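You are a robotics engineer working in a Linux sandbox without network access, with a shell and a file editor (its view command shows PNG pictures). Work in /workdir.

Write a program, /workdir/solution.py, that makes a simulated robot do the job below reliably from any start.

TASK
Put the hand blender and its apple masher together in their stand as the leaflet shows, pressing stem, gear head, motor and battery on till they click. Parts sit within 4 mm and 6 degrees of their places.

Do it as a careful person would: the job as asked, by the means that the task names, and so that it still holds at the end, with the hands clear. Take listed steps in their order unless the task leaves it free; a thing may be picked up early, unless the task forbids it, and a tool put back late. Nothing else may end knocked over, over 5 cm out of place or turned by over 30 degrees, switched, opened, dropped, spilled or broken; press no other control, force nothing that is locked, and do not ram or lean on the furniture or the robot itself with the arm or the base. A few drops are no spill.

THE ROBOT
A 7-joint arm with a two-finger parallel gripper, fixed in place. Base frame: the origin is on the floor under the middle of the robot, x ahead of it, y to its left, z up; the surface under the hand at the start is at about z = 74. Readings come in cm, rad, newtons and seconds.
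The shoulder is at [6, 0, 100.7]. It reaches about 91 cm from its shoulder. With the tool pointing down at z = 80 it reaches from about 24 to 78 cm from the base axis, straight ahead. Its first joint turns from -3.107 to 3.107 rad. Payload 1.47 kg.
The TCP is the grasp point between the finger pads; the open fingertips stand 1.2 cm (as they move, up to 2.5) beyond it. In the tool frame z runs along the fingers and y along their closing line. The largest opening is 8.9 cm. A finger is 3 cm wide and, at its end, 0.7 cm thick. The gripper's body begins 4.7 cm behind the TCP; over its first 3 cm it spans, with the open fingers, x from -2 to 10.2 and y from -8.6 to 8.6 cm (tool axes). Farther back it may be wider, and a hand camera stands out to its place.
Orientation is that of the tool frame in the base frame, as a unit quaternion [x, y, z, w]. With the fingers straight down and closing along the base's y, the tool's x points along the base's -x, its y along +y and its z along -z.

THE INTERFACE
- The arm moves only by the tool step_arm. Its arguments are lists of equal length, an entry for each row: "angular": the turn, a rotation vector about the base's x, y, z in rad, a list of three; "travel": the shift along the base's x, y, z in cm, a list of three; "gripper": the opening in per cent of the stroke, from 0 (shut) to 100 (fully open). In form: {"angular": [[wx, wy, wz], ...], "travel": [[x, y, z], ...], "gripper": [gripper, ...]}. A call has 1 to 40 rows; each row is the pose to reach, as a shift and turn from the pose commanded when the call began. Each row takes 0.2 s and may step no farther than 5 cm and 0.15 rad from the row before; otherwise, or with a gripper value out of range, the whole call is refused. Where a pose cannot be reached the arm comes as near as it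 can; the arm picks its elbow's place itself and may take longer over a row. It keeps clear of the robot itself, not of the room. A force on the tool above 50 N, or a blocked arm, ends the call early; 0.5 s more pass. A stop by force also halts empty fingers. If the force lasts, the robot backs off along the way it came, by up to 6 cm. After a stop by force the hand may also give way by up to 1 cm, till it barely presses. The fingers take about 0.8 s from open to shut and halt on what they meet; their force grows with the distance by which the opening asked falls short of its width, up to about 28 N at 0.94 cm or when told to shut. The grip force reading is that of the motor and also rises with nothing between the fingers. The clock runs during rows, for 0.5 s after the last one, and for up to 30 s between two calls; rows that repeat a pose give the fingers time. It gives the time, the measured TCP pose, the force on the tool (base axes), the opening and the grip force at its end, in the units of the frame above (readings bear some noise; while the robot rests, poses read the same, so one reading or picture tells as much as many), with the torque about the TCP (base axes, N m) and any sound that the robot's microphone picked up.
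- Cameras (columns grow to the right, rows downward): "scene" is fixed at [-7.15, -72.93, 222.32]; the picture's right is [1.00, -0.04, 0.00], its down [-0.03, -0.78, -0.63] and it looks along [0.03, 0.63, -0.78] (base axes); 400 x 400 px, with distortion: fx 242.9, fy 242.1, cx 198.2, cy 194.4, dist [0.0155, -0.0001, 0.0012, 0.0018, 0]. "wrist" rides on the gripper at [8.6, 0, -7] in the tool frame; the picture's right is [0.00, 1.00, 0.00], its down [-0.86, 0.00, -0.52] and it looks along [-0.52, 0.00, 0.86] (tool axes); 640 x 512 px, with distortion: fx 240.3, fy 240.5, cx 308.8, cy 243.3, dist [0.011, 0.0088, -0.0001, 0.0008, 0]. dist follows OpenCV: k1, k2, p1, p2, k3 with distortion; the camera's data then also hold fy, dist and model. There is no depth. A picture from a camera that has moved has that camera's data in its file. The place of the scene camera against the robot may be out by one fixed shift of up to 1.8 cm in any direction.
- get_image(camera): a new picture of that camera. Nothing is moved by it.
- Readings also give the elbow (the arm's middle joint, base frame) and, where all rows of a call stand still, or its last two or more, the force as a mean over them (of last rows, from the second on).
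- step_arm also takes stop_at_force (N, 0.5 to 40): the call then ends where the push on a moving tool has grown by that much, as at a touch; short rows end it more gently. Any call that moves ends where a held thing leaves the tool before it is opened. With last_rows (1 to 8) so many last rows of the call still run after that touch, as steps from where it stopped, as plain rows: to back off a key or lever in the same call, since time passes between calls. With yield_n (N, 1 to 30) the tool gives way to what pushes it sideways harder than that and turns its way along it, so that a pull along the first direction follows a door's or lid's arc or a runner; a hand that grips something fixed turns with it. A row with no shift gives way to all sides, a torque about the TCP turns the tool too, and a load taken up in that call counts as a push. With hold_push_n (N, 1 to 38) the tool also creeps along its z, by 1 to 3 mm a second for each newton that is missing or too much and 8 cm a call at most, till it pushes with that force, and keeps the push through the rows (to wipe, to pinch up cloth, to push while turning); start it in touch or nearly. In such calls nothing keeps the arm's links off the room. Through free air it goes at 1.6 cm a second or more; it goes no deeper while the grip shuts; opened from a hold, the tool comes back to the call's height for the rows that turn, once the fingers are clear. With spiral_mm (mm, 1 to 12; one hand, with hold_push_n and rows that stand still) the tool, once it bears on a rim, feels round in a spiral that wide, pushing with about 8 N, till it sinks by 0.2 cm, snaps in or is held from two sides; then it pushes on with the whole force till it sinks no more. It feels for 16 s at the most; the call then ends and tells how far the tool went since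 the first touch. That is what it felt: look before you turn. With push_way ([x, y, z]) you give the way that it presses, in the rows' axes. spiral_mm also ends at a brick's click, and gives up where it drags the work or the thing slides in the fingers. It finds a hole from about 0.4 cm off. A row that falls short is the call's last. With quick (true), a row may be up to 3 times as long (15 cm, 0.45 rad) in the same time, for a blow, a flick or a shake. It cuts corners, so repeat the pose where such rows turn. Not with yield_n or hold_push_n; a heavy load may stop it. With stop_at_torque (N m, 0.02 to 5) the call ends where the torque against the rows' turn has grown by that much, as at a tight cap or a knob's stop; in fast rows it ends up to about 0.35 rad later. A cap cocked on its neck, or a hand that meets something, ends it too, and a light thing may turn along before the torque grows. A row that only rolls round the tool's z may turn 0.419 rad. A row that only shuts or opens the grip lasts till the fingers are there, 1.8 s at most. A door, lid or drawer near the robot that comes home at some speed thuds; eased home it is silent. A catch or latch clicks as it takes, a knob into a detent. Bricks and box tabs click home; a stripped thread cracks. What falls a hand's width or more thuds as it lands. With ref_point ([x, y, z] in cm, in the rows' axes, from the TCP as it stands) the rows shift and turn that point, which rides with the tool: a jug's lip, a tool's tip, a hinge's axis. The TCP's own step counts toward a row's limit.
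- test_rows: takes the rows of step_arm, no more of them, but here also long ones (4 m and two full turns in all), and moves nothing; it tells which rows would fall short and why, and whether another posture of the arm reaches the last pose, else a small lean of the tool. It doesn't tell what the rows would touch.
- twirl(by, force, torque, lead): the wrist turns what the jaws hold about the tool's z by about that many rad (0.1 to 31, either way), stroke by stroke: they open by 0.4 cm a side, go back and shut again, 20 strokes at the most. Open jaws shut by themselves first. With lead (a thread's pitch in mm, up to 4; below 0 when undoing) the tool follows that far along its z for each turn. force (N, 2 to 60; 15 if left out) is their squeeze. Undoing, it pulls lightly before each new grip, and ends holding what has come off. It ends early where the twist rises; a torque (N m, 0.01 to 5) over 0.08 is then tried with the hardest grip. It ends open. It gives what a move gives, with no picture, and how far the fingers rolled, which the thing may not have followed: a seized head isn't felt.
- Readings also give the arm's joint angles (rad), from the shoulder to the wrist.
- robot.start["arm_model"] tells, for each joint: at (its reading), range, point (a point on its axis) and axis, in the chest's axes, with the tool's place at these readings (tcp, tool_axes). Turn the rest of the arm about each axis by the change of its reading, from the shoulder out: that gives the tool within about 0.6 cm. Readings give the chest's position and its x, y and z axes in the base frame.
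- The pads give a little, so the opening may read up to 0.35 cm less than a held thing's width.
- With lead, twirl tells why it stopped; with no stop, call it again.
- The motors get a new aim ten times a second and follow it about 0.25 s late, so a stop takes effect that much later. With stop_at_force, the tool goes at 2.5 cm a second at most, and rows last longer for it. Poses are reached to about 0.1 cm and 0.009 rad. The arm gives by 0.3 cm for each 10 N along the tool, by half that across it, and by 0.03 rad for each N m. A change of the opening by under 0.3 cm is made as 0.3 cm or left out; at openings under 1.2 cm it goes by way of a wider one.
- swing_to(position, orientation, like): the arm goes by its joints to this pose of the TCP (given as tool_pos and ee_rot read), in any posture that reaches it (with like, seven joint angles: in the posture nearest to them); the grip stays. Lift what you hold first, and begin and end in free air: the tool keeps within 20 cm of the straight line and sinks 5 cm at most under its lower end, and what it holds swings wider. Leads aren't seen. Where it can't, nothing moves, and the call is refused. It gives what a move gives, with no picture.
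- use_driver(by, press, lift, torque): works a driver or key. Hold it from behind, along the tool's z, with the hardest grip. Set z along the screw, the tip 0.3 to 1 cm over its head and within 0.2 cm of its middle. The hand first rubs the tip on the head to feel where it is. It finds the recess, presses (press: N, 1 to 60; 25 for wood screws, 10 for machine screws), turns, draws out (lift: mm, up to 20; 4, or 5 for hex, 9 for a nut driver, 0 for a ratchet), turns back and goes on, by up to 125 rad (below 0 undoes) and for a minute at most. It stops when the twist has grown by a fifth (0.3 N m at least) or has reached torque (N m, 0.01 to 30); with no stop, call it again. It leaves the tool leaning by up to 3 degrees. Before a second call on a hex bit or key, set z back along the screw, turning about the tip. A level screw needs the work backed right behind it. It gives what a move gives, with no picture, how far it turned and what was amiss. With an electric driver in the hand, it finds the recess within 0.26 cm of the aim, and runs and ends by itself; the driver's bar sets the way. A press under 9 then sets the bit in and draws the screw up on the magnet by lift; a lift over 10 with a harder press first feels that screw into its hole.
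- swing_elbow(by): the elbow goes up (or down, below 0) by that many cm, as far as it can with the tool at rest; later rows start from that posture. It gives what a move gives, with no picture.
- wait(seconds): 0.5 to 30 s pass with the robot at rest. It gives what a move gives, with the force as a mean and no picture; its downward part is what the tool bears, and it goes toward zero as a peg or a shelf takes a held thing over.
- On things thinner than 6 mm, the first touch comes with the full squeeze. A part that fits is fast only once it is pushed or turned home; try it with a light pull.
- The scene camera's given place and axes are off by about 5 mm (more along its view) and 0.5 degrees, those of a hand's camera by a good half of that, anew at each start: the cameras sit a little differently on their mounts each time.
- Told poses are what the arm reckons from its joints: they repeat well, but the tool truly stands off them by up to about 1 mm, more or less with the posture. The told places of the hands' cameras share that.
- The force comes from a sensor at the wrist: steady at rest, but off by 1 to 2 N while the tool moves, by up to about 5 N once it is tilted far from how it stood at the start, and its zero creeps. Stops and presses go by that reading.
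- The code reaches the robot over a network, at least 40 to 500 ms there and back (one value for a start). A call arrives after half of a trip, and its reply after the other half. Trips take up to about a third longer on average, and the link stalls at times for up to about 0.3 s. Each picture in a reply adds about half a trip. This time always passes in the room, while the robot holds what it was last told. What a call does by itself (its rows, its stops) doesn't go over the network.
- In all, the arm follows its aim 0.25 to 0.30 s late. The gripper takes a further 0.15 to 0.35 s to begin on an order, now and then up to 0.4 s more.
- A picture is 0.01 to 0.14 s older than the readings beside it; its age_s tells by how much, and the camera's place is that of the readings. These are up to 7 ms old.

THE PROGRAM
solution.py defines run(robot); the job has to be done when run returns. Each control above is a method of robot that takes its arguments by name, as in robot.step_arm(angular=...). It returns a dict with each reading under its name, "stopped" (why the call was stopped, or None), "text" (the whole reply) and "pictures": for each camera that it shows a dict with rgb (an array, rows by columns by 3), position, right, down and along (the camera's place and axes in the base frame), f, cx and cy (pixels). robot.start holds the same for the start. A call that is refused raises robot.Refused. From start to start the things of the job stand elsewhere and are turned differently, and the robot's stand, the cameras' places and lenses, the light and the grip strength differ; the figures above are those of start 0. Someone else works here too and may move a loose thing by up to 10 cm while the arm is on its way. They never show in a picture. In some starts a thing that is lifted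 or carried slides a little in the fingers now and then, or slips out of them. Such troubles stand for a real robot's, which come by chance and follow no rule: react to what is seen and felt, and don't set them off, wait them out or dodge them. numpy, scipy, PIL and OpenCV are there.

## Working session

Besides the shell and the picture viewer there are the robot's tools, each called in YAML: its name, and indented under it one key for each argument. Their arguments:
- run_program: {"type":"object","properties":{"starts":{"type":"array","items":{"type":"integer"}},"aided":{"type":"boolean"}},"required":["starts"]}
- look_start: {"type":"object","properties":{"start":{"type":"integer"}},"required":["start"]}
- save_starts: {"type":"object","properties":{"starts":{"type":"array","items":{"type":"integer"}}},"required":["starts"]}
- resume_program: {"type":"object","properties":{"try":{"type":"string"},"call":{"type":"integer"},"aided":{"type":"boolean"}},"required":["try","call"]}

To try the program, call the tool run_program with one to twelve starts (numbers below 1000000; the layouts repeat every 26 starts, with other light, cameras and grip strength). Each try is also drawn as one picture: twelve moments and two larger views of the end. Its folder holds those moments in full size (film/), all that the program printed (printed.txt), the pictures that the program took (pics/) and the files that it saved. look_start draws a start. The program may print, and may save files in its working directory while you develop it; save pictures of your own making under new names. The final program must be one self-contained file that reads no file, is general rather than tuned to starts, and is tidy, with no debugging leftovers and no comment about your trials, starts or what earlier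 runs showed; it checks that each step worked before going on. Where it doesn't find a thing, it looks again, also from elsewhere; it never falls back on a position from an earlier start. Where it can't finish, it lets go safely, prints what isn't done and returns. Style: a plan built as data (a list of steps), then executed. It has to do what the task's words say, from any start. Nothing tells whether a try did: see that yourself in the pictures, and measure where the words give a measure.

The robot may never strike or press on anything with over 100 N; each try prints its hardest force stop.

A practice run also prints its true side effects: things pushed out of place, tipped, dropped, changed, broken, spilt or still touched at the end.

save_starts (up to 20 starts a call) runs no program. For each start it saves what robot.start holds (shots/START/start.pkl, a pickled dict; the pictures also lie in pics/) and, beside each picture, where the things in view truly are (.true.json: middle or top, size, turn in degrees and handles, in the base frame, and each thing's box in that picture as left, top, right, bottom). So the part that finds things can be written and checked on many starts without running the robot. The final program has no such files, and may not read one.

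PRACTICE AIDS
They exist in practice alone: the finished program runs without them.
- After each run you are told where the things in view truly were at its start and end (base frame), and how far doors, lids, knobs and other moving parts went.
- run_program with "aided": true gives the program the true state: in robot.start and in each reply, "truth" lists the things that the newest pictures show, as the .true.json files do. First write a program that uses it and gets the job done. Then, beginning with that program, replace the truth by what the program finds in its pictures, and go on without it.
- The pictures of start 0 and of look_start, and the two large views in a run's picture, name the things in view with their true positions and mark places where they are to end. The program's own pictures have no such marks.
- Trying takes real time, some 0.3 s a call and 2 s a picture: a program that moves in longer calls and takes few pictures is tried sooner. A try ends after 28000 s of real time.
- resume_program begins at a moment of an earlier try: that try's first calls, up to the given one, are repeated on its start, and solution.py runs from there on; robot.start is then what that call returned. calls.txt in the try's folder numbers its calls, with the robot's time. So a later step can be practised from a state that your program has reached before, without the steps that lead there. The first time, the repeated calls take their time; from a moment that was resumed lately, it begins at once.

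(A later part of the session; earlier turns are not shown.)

```bash
cd /workdir && cat src/c_search.py src/d_arm.py
```

```text
# ---------------------------------------------------------------- search

def middle_of(kind):
    cloud = surface_of(kind)[0]
    return np.r_[cloud[:, :2].mean(0), (cloud[:, 2].min() + cloud[:, 2].max()) / 2]


def thin(items, count):
    return items[np.linspace(0, len(items) - 1, count).astype(int)]


@lru_cache(None)
def template(kind, way):
    """What a shape shows from one way: points within it and their colours, points around it, and edges."""
    thing, way = Thing(kind, np.zeros(3)), unit(np.array(way, float))
    eye = middle_of(kind) + 35 * way
    points, colours = (thin(a, 1201) for a in surface_of(kind))
    seen = (colours != "any") & ~thing.hides(points, eye)
    if seen.any():
        points, colours = points[seen], colours[seen]
    cells = np.round((points - np.outer(points @ way, way)) / 0.5)
    chosen = thin(np.unique(cells, axis=0, return_index=True)[1], 24)
    edges, tangents = thing.edges(eye)
    aside = 0.8 * unit(np.cross(tangents, way))
    around = np.vstack([edges + aside, edges - aside])
    around = around[~thing.hides(2 * around - eye, eye)]
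    ahead = edges + 0.05 * tangents
    return points[chosen], colour_codes(colours[chosen]), thin(around, 16), thin(edges, 48), thin(ahead, 48)


def resemblance(kind, pos, rot, views, shape=True):
    """How much the views look as if such a thing stood at each of the poses; without shape, by colour alone."""
    total, weight = np.zeros(len(pos)), np.full(len(pos), 0.1 * len(views))
    for view in views:
        ways = np.round(3 * unit(np.einsum("ni,nij->nj", view.eye - pos, rot) - middle_of(kind))).astype(int)
        _, first, which = np.unique(ways @ [1, 8, 64], return_index=True, return_inverse=True)
        inner, codes, around, edges, ahead = map(np.array, zip(*(template(kind, tuple(w)) for w in ways[first])))
        axes, origin = rot.transpose(0, 2, 1) @ view.axes, ((pos - view.eye) @ view.axes)[:, None]

        def pixels(points):
            return view.lens(points[which] @ axes + origin)

        def mean(maps, where, layer):
            row, column = view.index(where)
            seen = view.clear[row, column]
            return (maps[row, column, layer] * seen).sum(1, float) / (seen.sum(1) + 1), seen.mean(1)

        score, seen = mean(view.likeness, pixels(inner), codes[which])
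        if shape:
            where = pixels(edges)
            direction = np.round(azimuth(pixels(ahead) - where) / np.pi * DIRECTIONS).astype(int) % DIRECTIONS
            score *= mean(view.edginess, where, direction)[0] * (0.3 + 0.7 * mean(view.likeness, pixels(around), 0)[0])
        total += score * seen ** 2
        weight += seen ** 2
    return total / weight


def quality(thing, views, others=()):
    """How sure the views make it that the thing is at its pose, from 0 to 1."""
    points, colours = (thin(a, 601) for a in surface_of(thing.kind))
    points, codes = thing.world(points[colours != "any"]), colour_codes(colours[colours != "any"])
    likeness = [[0]]
    for view in views:
        seen = view.sees(points, [thing, *others])
        likeness.append(view.likeness[(*view.index(view.project(points[seen])), codes[seen])])
    return agreement(thing, views, others) * np.sqrt(np.concatenate(likeness).mean())


def colour_codes(colours):
    return np.array([list(COLOURS).index(colour) if colour in COLOURS else 0 for colour in colours])


def grid(low, high, step):
    x, y = np.meshgrid(spread(low[0], high[0], step), spread(low[1], high[1], step), indexing="ij")
    return np.stack([x, y, np.full_like(x, TABLE)], -1)


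def resting_poses(kind, low, high, tilts=(0,)):
    """A lattice of the poses in which the thing may rest with its middle over a patch of the table."""
    cloud, middle = surface_of(kind)[0], middle_of(kind)
    spots = grid(low, high, np.clip(np.ptp(cloud[:, 1]) / 5, 0.6, 3)).reshape(-1, 3)
    pos, rots = [], []
    for tilt in tilts:
        for yaw in YAWS.get(kind, [0]) if tilt in (0, 180) else range(0, 360, 15):
            rot = about_z(yaw * DEG) @ about_y(-tilt * DEG)
            pos.append(spots - np.r_[(rot @ middle)[:2], (cloud @ rot[2]).min() if tilt else 0])
            rots.append(np.tile(rot, (len(spots), 1, 1)))
    return np.vstack(pos), np.vstack(rots)


YAWS = {"stand": range(0, 360, 15), "holder": range(0, 180, 15), "paddle": range(0, 120, 15),
        "leaflet": range(-20, 21, 10)}


def search(kind, pos, rot, views, others=(), doubt=ON_TABLE, count=4):
    """The best distinct matches that grow out of the given poses, as (quality, thing), best first."""
    middle, size = middle_of(kind), np.ptp(surface_of(kind)[0], axis=0).max()
    likely = np.argsort(-resemblance(kind, pos, rot, views, shape=False))[:4000]
    pos, rot = pos[likely], rot[likely]

    def distinct(scores, number):
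        marks = pos + rot @ (middle + size / 4 * (np.array([1, 0, 0]) if kind == "stand" else UP))
        chosen, left = [], np.argsort(-scores)
        while len(left) and len(chosen) < number:
            chosen.append(left[0])
            left = left[np.linalg.norm(marks[left] - marks[left[0]], axis=1) > size / 5]
        return pos[chosen], rot[chosen]

    pos, rot = distinct(resemblance(kind, pos, rot, views), 4 * count)
    random, seeds, tries = np.random.default_rng(0), np.arange(len(pos)), 30
    for radius in np.geomspace(max(0.5, size / 20), 0.12, 6):
        change = random.normal(size=(len(pos), tries, 6)) * np.minimum(doubt, radius * np.repeat([1, 2 / size], 3))
        change[:, 0] = 0
        change = change.reshape(-1, 6)
        centres = np.repeat(pos + rot @ middle, tries, 0) + change[:, :3]
        rot = turn(change[:, 3:]) @ np.repeat(rot, tries, 0)
        pos = centres - rot @ middle
        scores = resemblance(kind, pos, rot, views)
        best = seeds * tries + scores.reshape(-1, tries).argmax(1)
        pos, rot, scores = pos[best], rot[best], scores[best]
    found = []
    for pose in zip(*distinct(scores, count)):
        thing = Thing(kind, *pose)
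        fit([thing], views, others, doubt, reaches=(5, 4, 3, 2))
        found.append((quality(thing, views, others), thing))
    return sorted(found, key=lambda pair: -pair[0])


def table_hue(views, low, high):
    """Greenness and warmth of the table: it fills the greener half of what the views show of a patch."""
    tones = []
    for view in views:
        where = view.index(view.project(grid(low, high, 1)))
        tones.append(view.tones[where][view.clear[where]])
    tones = np.vstack(tones)
    return np.median(tones[tones[:, 1] > np.percentile(tones[:, 1], 80) - 0.03, 1:], 0)


# ---------------------------------------------------------------- the arm
# A pose of the tool is (x, y, z, heading, pitch). The camera's side faces the heading, the fingers lean
# that way by the pitch, and they always close along a level line.

class Trouble(Exception):
    """Something went otherwise than planned."""


class Slipped(Trouble):
    """The held part has left the fingers."""


SHOULDER = np.array([6.0, 0.0])
GIVE = np.array([0.015, 0.015, 0.03])  # cm for each newton
# Joint ranges that keep the arm off its stops, its full stretch and a straight wrist.
EASY_LOW = np.array([-2.5, -1.8, -3, 0.75, -2.3, 0.2, -2.9])
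EASY_HIGH = np.array([2.5, 1.9, 3, 3.13, 2.3, 2.9, 2.9])


def attitude(poses):
    return about_z(poses[..., 3]) @ about_y(-poses[..., 4]) @ np.diag([1.0, -1.0, -1.0])


def raised(poses, by):
    return poses + np.multiply.outer(by, [0, 0, 1, 0, 0])


def bearing(points):
    return azimuth(points[..., :2] - SHOULDER)


def drawn_in(pose, reach):
    """The pose, brought within that distance of the shoulder's axis."""
    out = pose[:2] - SHOULDER
    return np.r_[SHOULDER + out * min(1, reach / np.linalg.norm(out)), pose[2:]]


class Arm:
    def __init__(self, robot):
        self.robot, self.reading = robot, robot.start
        self.model = {key: np.array(value, float) for key, value in robot.start["arm_model"].items()}
        self.chest = np.array(robot.start["chest position"])
        side = self.tool.rot[:, 0]
        unwound = bearing(self.tool.pos) - self.reading["joint angles"][6]
        self.angles = np.array([unwound + wrap(azimuth(side) - unwound), np.arcsin(side[2])])
        self.opening = STROKE
        self.held_width = None
        self.clicks = 0

    @property
    def tool(self):
        return Thing("tool", np.array(self.reading["tool_pos"]), Rotation.from_quat(self.reading["ee_rot"]).as_matrix())

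    @property
    def pose(self):
        return np.r_[self.reading["tool_pos"], self.angles]

    @property
    def gap(self):
        return float(np.clip(self.reading["finger_gap"], 0, STROKE))

    def postures(self, poses):
        """Joint angles for the poses with the elbow up, and whether they reach them."""
        model, wanted = self.model, attitude(poses)
        joints = np.tile([0, 0.3, 0, 1.7, 0, 1.2, 0], (len(poses), 1))
        joints[:, 0], joints[:, 6] = bearing(poses), bearing(poses) - poses[:, 3]
        for _ in range(16):
            rot, shift, points, axes = np.tile(np.eye(3), (len(poses), 1, 1)), self.chest, [], []
            for point, axis, angle in zip(model["point"], unit(model["axis"]), (joints - model["at"]).T):
                points.append(rot @ point + shift)
                axes.append(rot @ axis)
                rot = rot @ turn(np.outer(angle, axis))
                shift = points[-1] - rot @ point
            tcp = rot @ model["tcp"] + shift
            miss = np.c_[(poses[:, :3] - tcp) / 30, turn_of(wanted @ model["tool_axes"] @ rot.transpose(0, 2, 1))]
            jacobian = np.dstack([np.cross(axes, tcp - np.array(points)) / 30, axes]).transpose(1, 0, 2)
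            jacobian[:, 2] = 0
            normal = jacobian @ jacobian.transpose(0, 2, 1) + 1e-3 * np.eye(7)
            change = np.linalg.solve(normal, jacobian @ miss[..., None])[..., 0]
            joints += change / np.maximum(1, np.abs(change).max(1, keepdims=True) / 0.4)
        return joints, np.linalg.norm(miss, axis=1) < 0.005

    def strain(self, poses):
        """How awkward each pose is for the arm; infinite where it is out of easy reach."""
        joints, reached = self.postures(poses)
        margins = np.minimum(joints - EASY_LOW, EASY_HIGH - joints)
        return np.where(reached & (margins > 0).all(1), 3 * np.exp(-np.abs(margins) / 0.25).sum(1), np.inf)

    def note(self, reading):
        self.reading = reading
        self.clicks += any(sound in str(reading.get("heard")) for sound in ("snap", "click"))
        if self.held_width and ("left the tool" in str(reading["stopped"]) or self.gap < 0.3 * self.held_width):
            self.held_width = None
            raise Slipped("it slipped out of the fingers")

    def send(self, travel, angular, **guards):
        self.note(self.robot.step_arm(travel=travel.tolist(), angular=angular.tolist(),
                                      gripper=[100 * (self.opening / STROKE)] * len(travel), **guards))

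    def stay(self, rows, **guards):
        self.send(np.zeros((rows, 3)), np.zeros((rows, 3)), **guards)

    def follow(self, waypoints, pace, **guards):
        """Moves through the waypoints at pace cm a row; tells whether it got to the end without a stop."""
        path = np.vstack([self.pose, waypoints])
        rows = np.vstack([line_between(a, b, pace)[1:] for a, b in zip(path, path[1:])])
        for poses in np.array_split(rows, -(-len(rows) // 40)):
            tool = self.tool
            try:
                self.send(poses[:, :3] - tool.pos, turn_of(attitude(poses) @ tool.rot.T), **guards)
            finally:
                nearest = np.linalg.norm(attitude(poses) - self.tool.rot, axis=(1, 2)).argmin()
                short = self.reading["stopped"] or "out of reach" in self.reading["text"]
                self.angles = poses[nearest if short else -1, 3:]
            if short:
                return False
        return True

    def move(self, waypoints, pace=4.0):
        if not self.follow(waypoints, pace):
            raise Trouble(f"the arm did not get there ({self.reading['stopped'] or 'out of reach'})")

    def lower(self, shift, pace=0.4):
        """Shifts sideways, then goes down until it touches something; tells how far short of the end that was."""
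        end = self.pose[2] + shift[2]
        travel = spread(shift * [1, 1, 0], shift, max(pace, abs(shift[2]) / 38))
        self.send(travel, 0 * travel, stop_at_force=4.0)
        return self.pose[2] - end

    def press(self, **guards):
        self.stay(10, push_way=[0, 0, -1], **guards)

    def ease(self):
        """Takes the load off whatever the tool presses on."""
        force = np.array(self.reading["force"])
        if np.linalg.norm(force) > 5:
            self.follow([self.pose + np.r_[0.85 * GIVE * force, 0, 0]], pace=0.5)

    def set_fingers(self, opening):
        self.opening, self.held_width = min(opening, STROKE), None
        self.stay(2)

    def is_twisted(self):
        """Whether the arm has strayed far from its easy posture."""
        joints, reached = self.postures(self.pose[None])
        return reached[0] and np.abs(joints[0] - self.reading["joint angles"]).max() > 1.0

    def swing(self, pose):
        """Goes through free air to a pose, in the easy posture."""
        with suppress(self.robot.Refused):
            self.note(self.robot.swing_to(position=pose[:3].tolist(), like=self.postures(pose[None])[0][0].tolist(),
                                          orientation=Rotation.from_matrix(attitude(pose)).as_quat().tolist()))
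            self.angles = pose[3:]


def line_between(start, end, pace):
    """Poses from start to end that lie one row apart."""
    change = end - start
    rows = max(np.linalg.norm(change[:3]) / pace, np.linalg.norm(change[3:]) / 0.12, 1)
    return np.linspace(start, end, int(np.ceil(rows - 1e-6)) + 1)


# ---------------------------------------------------------------- room to move

MAP_LOW, MAP_HIGH, CELL = np.array([10.0, -70.0]), np.array([125.0, 90.0]), 0.25
MAP = grid(MAP_LOW, MAP_HIGH, CELL)
MARGINS, MARGIN_COSTS = (0.25, 0.75, 1.5, 3.0), (np.inf, 3.0, 1.5, 0.7)
CLUTTER_HEIGHT = 2.5
HAND = [Box((-2, -5, -7.7), (2, 5, -4.7)), Box((-4, -7, -17), (4, 7, -7.7)),
        Box((2, -6, -15), (10.2, 6, -4.7)), Box((-7, -7, -31), (7, 7, -17))]


@lru_cache(None)
def hand_cloud(*gaps):
    """Points on the hand and wrist, with the fingers at each of the gaps, in the tool's axes."""
    return np.vstack([box.surface(1.2)[0] for box in HAND]
                     + [box.surface(0.75)[0] for gap in gaps for box in finger_boxes(gap)])


def cells(points):
    ij = np.clip((points[..., :2] - MAP_LOW) / CELL + 0.5, 0, np.array(MAP.shape[:2]) - 1).astype(int)
    return ij[..., 0], ij[..., 1]


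def widened(layer, margin):
    size = 2 * round(margin / CELL) + 1
    return cv2.dilate(np.float32(layer), cv2.getStructuringElement(cv2.MORPH_ELLIPSE, (size, size)))


class Terrain:
    """The heights of what stands on the table, widened by each of MARGINS."""

    def __init__(self, things, clutter):
        heights = np.full(MAP.shape[:2], TABLE)
        for thing in things:
            cloud = thing.cloud()
            np.maximum.at(heights, cells(cloud), cloud[:, 2])
            if thing.kind == "leaflet":
                heights[MAP[..., 0] > cloud[:, 0].max()] = TABLE + 60  # the wall behind it
        cluttered = np.maximum(heights, TABLE + CLUTTER_HEIGHT * clutter)
        self.layers = np.dstack([widened(heights, MARGINS[0])] + [widened(cluttered, m) for m in MARGINS[1:]])

    def headroom(self, poses, cloud):
        """How far a cloud that rides with the tool is above the terrain, for each pose and margin."""
        points = poses[:, None, :3] + cloud @ attitude(poses).transpose(0, 2, 1)
        return (points[..., 2:] - self.layers[cells(points)]).min(1)

    def tightness(self, poses, cloud):
        """How cramped each pose is; infinite where the cloud would touch something."""
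        return np.where(self.headroom(poses, cloud) < 0.15, MARGIN_COSTS, 0).sum(1)

    def buries(self, thing):
        cloud = thing.cloud()
        return np.mean(cloud[:, 2] < self.layers[cells(cloud)][:, 0] - 0.5) > 0.4

    def above(self, poses, cloud, clearance=2.0):
        """The poses, raised where needed to clear everything by a wide margin."""
        return raised(poses, np.maximum(clearance - self.headroom(poses, cloud)[:, -1], 0))

    def route(self, stops, cloud, pace, floor):
        """Waypoints straight up, then across by way of the stops, no higher than needed, then straight down."""
        line = np.vstack([stops[0], *(line_between(a, b, pace)[1:] for a, b in zip(stops, stops[1:]))])
        line[:, 2] = floor
        needed = maximum_filter1d(self.above(line, cloud)[:, 2], 3)
        needed[[0, -1]] = np.maximum(needed[[0, -1]], [stops[0][2], stops[-1][2]])
        line[:, 2] = np.minimum(np.maximum.accumulate(needed), np.maximum.accumulate(needed[::-1])[::-1])
        return np.vstack([line[0], line, line[-1], stops[-1]])

    def free_spots(self, near, count=5):
        """Roomy places on the bare table within easy reach, the nearer ones first."""
        room = distance_transform_edt(self.layers[..., 1] <= TABLE) * CELL
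        reach = np.linalg.norm(MAP[..., :2] - SHOULDER, axis=2)
        merit = (np.minimum(room, 9) - 0.1 * np.linalg.norm((MAP - near)[..., :2], axis=2)
                 - 0.4 * np.maximum(np.abs(reach - 46) - 8, 0) - 100 * (room < 4))
        spots = []
        for _ in range(count):
            spots.append(MAP.reshape(-1, 3)[merit.argmax()])
            merit[np.linalg.norm(MAP - spots[-1], axis=2) < 6] = -np.inf
        return spots
```

```bash
cd /workdir && cat src/e_scene.py src/f_grasps.py
```

```text
# ---------------------------------------------------------------- the scene

TABLE_PATCH = np.array([[24.0, -48.0], [88.0, 52.0]])
MIDDLE_PATCH = np.array([[38.0, -20.0], [68.0, 28.0]])
BACK_PATCH = np.array([[55.0, -40.0], [110.0, 35.0]])
RODS = {"first rod": (3.0, 0, 0.5), "second rod": (-3.0, 0, 0.5)}  # their places in the holder
# The tilts, in degrees, at which a part comes to rest when it has fallen over.
FALLEN = {"cage": (90, 180), "paddle": (111, 180), "stem": (103,), "rod": (87,), "gear head": (90, 180),
          "foot": (95,), "motor": (90,), "battery": (90, 180)}
GONE, LIKELY, SURE = 0.15, 0.33, 0.55  # qualities of a match


def patch_around(point, radius):
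    return point[:2] + np.array([[-radius], [radius]])


def centre_of(thing):
    return thing.world(middle_of(thing.kind))


def doubt_of(thing):
    return ANYHOW if thing.tilt > DEG else ON_TABLE


class Scene:
    """What is known of the things on the table."""

    def __init__(self):
        self.things = {}  # by name; neither the held part nor those that are missing
        self.last_seen = {}  # where things were when they went missing
        self.carriers = {}  # for a part, the stand or holder that it sits in and moves with
        self.bare = np.zeros(MAP.shape[:2], bool)  # where no unknown thing covers the table

    def others(self, name=None):
        return [thing for key, thing in self.things.items() if key != name]

    def terrain(self, *without):
        clutter = widened(widened(self.bare, 1.0) == 0, 1.0)
        return Terrain([thing for name, thing in self.things.items() if name not in without], clutter)

    def riders(self, name):
        return [rider for rider, carrier in self.carriers.items() if carrier == name]

    def put(self, name, thing):
        for rider in self.riders(name):
            self.things[rider] = thing.absolute(self.things[name].relative(self.things[rider]))
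        self.things[name] = thing
        self.bare[cells(thing.cloud())] = True

    def remove(self, name):
        self.carriers.pop(name, None)
        self.last_seen[name] = centre_of(self.things[name])
        return self.things.pop(name)

    def note_bare_table(self, view):
        where = view.index(view.project(MAP))
        self.bare |= view.clear[where] & (view.likeness[(*where, 0)] > 0.5)

    def refit(self, name, thing, views):
        thing = replace(thing)
        fit([thing], views, self.others(name), doubt_of(thing))
        return quality(thing, views, self.others(name)), thing

    def confirm(self, name, views, least=LIKELY):
        """Refines the thing's pose, and tells whether the views bear it out."""
        match, thing = self.refit(name, self.things[name], views)
        if match >= least:
            self.put(name, thing)
        return match >= least

    def find(self, name, views, patch, fallen=False, least=LIKELY):
        """Searches a patch of the table for the thing, and tells whether it is there."""
        kind = name if name in SHAPES else name.split()[-1]
        others = self.others(name)
        found = search(kind, *resting_poses(kind, *patch), views, others) if kind != "rod" else []
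        if name in self.things:
            found.append(self.refit(name, self.things[name], views))
        if fallen and kind in FALLEN:
            pos, rot = resting_poses(kind, *patch, (0, *FALLEN[kind]))
            found += [(0.95 * match, thing) for match, thing in search(kind, pos, rot, views, others, ANYHOW, 8)]
        terrain = self.terrain(name, *self.riders(name))
        found = [(match, thing) for match, thing in found if match >= least and not terrain.buries(thing)]
        if found:
            self.put(name, max(found, key=lambda pair: pair[0])[1])
        return bool(found)

    def track(self, name, views):
        """Tells whether the thing is where it was or close by, and notes its place."""
        return self.confirm(name, views, SURE) or self.find(name, views, patch_around(self.things[name].pos, 12))

    def review(self, views, fallen=False):
        """Follows up the loose things that should be in plain sight but are not."""
        for name, thing in list(self.things.items()):
            outline = thin(thing.cloud(), 40)
            showing = [view for view in views if view.sees(outline, self.others(name)).mean() > 0.5]
            if name not in self.carriers and showing and self.refit(name, thing, showing)[0] < GONE:
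                self.find(name, views, patch_around(centre_of(thing), 13), fallen)


BUTTON_HEIGHT, BAND_RADIUS = 8.3, 2.41


def find_button(motor, view, others):
    """Turns the motor so that its -y faces its button, and tells whether the view shows that."""
    angles = np.arange(0, 360) * DEG

    def lightness(size, radius):
        across, up, _ = size * circle(12).T
        around = angles[:, None] + across / BAND_RADIUS
        points = motor.pos + np.dstack([radius * np.cos(around), radius * np.sin(around), 0 * around + BUTTON_HEIGHT + up])
        seen = view.sees(points.reshape(-1, 3), [motor, *others]).reshape(around.shape).all(1)
        return np.log(view.sample(view.project(points)).mean(2) + 8), seen

    (spot, spot_seen), (band, band_seen) = lightness(0.7, BAND_RADIUS + 0.1), lightness(1.15, BAND_RADIUS)
    contrast = (spot.mean(1) - spot.std(1) - band.mean(1)) * (spot_seen & band_seen)
    if contrast.max() > 0.15:
        middle = np.angle(np.exp(1j * angles[contrast > 0.5 * contrast.max()]).sum())
        motor.rot = about_z(middle + np.pi / 2)
    return contrast.max() > 0.15


# ---------------------------------------------------------------- grasps

@dataclass(frozen=True)
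class Grip:
    heights: tuple  # places on the part's axis that the pads may take, the best first
    width: float
    bite: float  # how far the fingertips should reach past that place
    rights_itself: float  # the lean, in degrees, from which the part safely drops back on its base
    period: float = 15  # the turn, in degrees, after which it looks the same again


GRIPS = {
    "cage": Grip((2.9, 0.8), 8.0, 1.1, 30),
    "paddle": Grip((2.7, 3.1), 1.8, 0.95, 30, 120),
    "stem": Grip((9.3,), 3.8, 1.9, 12),
    "rod": Grip((7.85,), 1.36, 1.0, 0),
    "gear head": Grip((3.2, 1.4), 4.34, 1.6, 18),
    "foot": Grip((12.05,), 4.18, 1.9, 8),
    "motor": Grip((9.3, 10.0, 5.0), 4.82, 1.7, 8, 360),
    "battery": Grip((3.0, 1.4), 4.76, 1.4, 18),
}
PITCHES = np.arange(-70, 91, 10) * DEG
UPRIGHT_PITCHES = np.array([0, 15, 30, 40]) * DEG


def open_gap(kind):
    return min(GRIPS[kind].width + 2.0, STROKE)


def release_gap(kind):
    return min(GRIPS[kind].width + 1.0, STROKE)


def headings_at(point, through):
    """Headings all round, one of them the given one, unwound to suit the arm at that point."""
    return bearing(point) + wrap(through - bearing(point) + np.arange(24) * 15 * DEG)


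def tool_at(pose):
    return Thing("tool", pose[:3], attitude(pose))


def untouchable(kind, button_known):
    """The points of a part that the hand must stay off, with a guard over the motor's button."""
    points = thin(surface_of(kind)[0], 700)
    if kind != "motor":
        return points
    guard = (BAND_RADIUS + 0.3) * circle(72)
    if button_known:
        guard = guard[np.abs(azimuth(guard) + np.pi / 2) < 36 * DEG]
    return np.vstack([points] + [guard + (BUTTON_HEIGHT + z) * UP for z in (-1, 0, 1)])


def grasps(part):
    """The poses in which the tool might take the part, and what speaks against each."""
    grip, axis = GRIPS[part.kind], part.rot[:, 2]
    if abs(axis[2]) > np.cos(8 * DEG):
        headings, pitches = headings_at(part.pos, bearing(part.pos) + 7 * DEG), UPRIGHT_PITCHES
    else:
        headings, pitches = headings_at(part.pos, azimuth(axis))[::12], PITCHES
    rank, share, heading, pitch = np.array(list(product(range(len(grip.heights)), (1, 0.65, 0.4), headings, pitches))).T
    poses = np.c_[part.world(np.outer(np.take(grip.heights, rank.astype(int)), UP)), heading, pitch]
    poses[:, :3] -= attitude(poses)[:, :, 2] * (fingertip(grip.width) - share * grip.bite)[:, None]
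    return poses, 2 * (rank > 0) + 8 * (1 - share)


def is_clean(in_hand, button_known):
    """Whether nothing but the pads would touch a part that is held like this."""
    points = in_hand.world(untouchable(in_hand.kind, button_known))
    boxes = HAND + finger_boxes(GRIPS[in_hand.kind].width + 0.3) + finger_boxes(open_gap(in_hand.kind))
    return not any(box.contains(points + shift * UP).any() for box in boxes for shift in (0, -0.2))


def holding_poses(in_hand, place, headings, lean=0.0):
    """The tool's poses that bring the held part's underside to a place, its top leaning toward the heading."""
    pitch = wrap(np.arctan2(in_hand.rot[0, 2], -in_hand.rot[2, 2]) - lean)
    poses = np.c_[np.zeros((len(headings), 3)), headings, np.full(len(headings), pitch)]
    poses[:, :3] = place - attitude(poses) @ in_hand.pos
    return poses


class Planner:
    """Weighs the ways to take a part and to put it down."""

    def __init__(self, arm, terrain):
        self.arm, self.terrain = arm, terrain

    def cost(self, poses, cloud, start):
        """What speaks against going to each of the poses from start."""
        cost = self.arm.strain(poses) + 0.25 * np.abs(poses[:, 3] - start[3]) + 2 * np.abs(poses[:, 4])
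        reached = np.isfinite(cost)
        if reached.any():
            cost[reached] += self.terrain.tightness(poses[reached], cloud)
        return cost

    def seating(self, in_hand, start, seat, slack):
        """The cost, heading and height of release of the best way to bring the held part to its seat."""
        grip = GRIPS[in_hand.kind]
        level = tool_at(holding_poses(in_hand, seat.pos, [0.0])[0]).absolute(in_hand)
        as_shown = azimuth(seat.rot[:, 0]) - azimuth(level.rot[:, 0])
        headings = headings_at(seat.pos, as_shown)
        poses = holding_poses(in_hand, seat.pos, headings)
        unlike = np.abs(wrap(headings - as_shown, grip.period * DEG)) > DEG
        cloud = hand_cloud(grip.width, release_gap(in_hand.kind))
        options = []
        for height in spread(0, slack, 0.6):
            options += zip(self.cost(raised(poses, height), cloud, start) + 4 * unlike + 3 * height, headings, repeat(height))
        return min(options)

    def setting_down(self, in_hand, start, spots):
        """The cost and pose of the best way to put the held part on the table: upright, or else lying handily."""
        kind, options = in_hand.kind, []
        grip, lying = GRIPS[kind], FALLEN[kind][0]
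        leans = {} if kind == "rod" else {0: 0, grip.rights_itself: 4, -grip.rights_itself: 4}
        for (rank, spot), (lean, penalty) in product(enumerate(spots), {**leans, lying: 25, -lying: 25}.items()):
            headings = headings_at(spot, bearing(spot))
            rot = about_y(lean * DEG)
            shift = np.r_[-(rot @ middle_of(kind))[:2], -(surface_of(kind)[0] @ rot[2]).min() if lean else 0]
            poses = holding_poses(in_hand, spot + about_z(headings) @ shift, headings, lean * DEG)
            cost = self.cost(poses, hand_cloud(grip.width, open_gap(kind)), start) + penalty + 0.3 * rank
            lengthwise = np.abs(np.cos(headings - bearing(spot))) * (abs(lean) == lying)
            options += zip(cost + 5 * lengthwise, poses)
        return min(options, key=lambda option: option[0])

    def best_grasp(self, part, button_known, onward):
        """The index among the part's grasps of the best one; onward gives the cost of putting it down again."""
        poses, cost = grasps(part)
        cost = cost + self.cost(poses, hand_cloud(GRIPS[part.kind].width, open_gap(part.kind)), self.arm.pose)
        options = []
        for index in np.argsort(cost)[:np.isfinite(cost).sum()]:
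            if options and (cost[index] > min(options)[0] or len(options) > 30):
                break
            in_hand = tool_at(poses[index]).relative(part)
            total = cost[index] + onward(in_hand, poses[index])[0] if is_clean(in_hand, button_known) else np.inf
            if np.isfinite(total):
                options.append((total, index))
        return min(options)[1] if options else None


def clamped(in_hand):
    """Where the closing pads bring a part: its axis goes into the plane midway between them."""
    axis = in_hand.rot[:, 2]
    flat = unit(axis * [1, 0, 1])
    return Thing(in_hand.kind, in_hand.pos * [1, 0, 1], turn(np.cross(axis, flat)) @ in_hand.rot)


def measure_hold(was, views):
    """The pose of a held part in the tool's axes: as it was, unless the views show that it has slid or swung."""
    pads = (fingertip(GRIPS[was.kind].width) - GRIPS[was.kind].bite) * UP

    def settled(start):
        # Short steps keep the fit from wandering along the line of sight, where one picture says little.
        thing = replace(start)
        for reach in (6, 5, 4, 3, 3, 2, 2, 2):
            fit([thing], views, doubt=(0.02, 0.004, 0.04, 5e-4, 0.01, 0.02), reaches=[reach], pivot=pads)
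        return quality(thing, views), thing

    match, now = settled(was)
    if match < SURE:
        z, swing = np.array(list(product(spread(-1, 2.5, 0.25), spread(-90, 90, 3) * DEG))).T
        pos, rot = about_y(swing) @ (was.pos - pads) + pads + np.outer(z, UP), about_y(swing) @ was.rot
        for index in np.argsort(-resemblance(was.kind, pos, rot, views))[:12:3]:
            other_match, other = settled(Thing(was.kind, pos[index], rot[index]))
            if other_match > match + 0.12:
                match, now = other_match, other
    ends = np.outer([0, 2], middle_of(was.kind))
    strayed = np.abs(views[0].project(now.world(ends)) - views[0].project(was.world(ends))).max()
    return now if match > LIKELY and strayed > 2.5 else was
```

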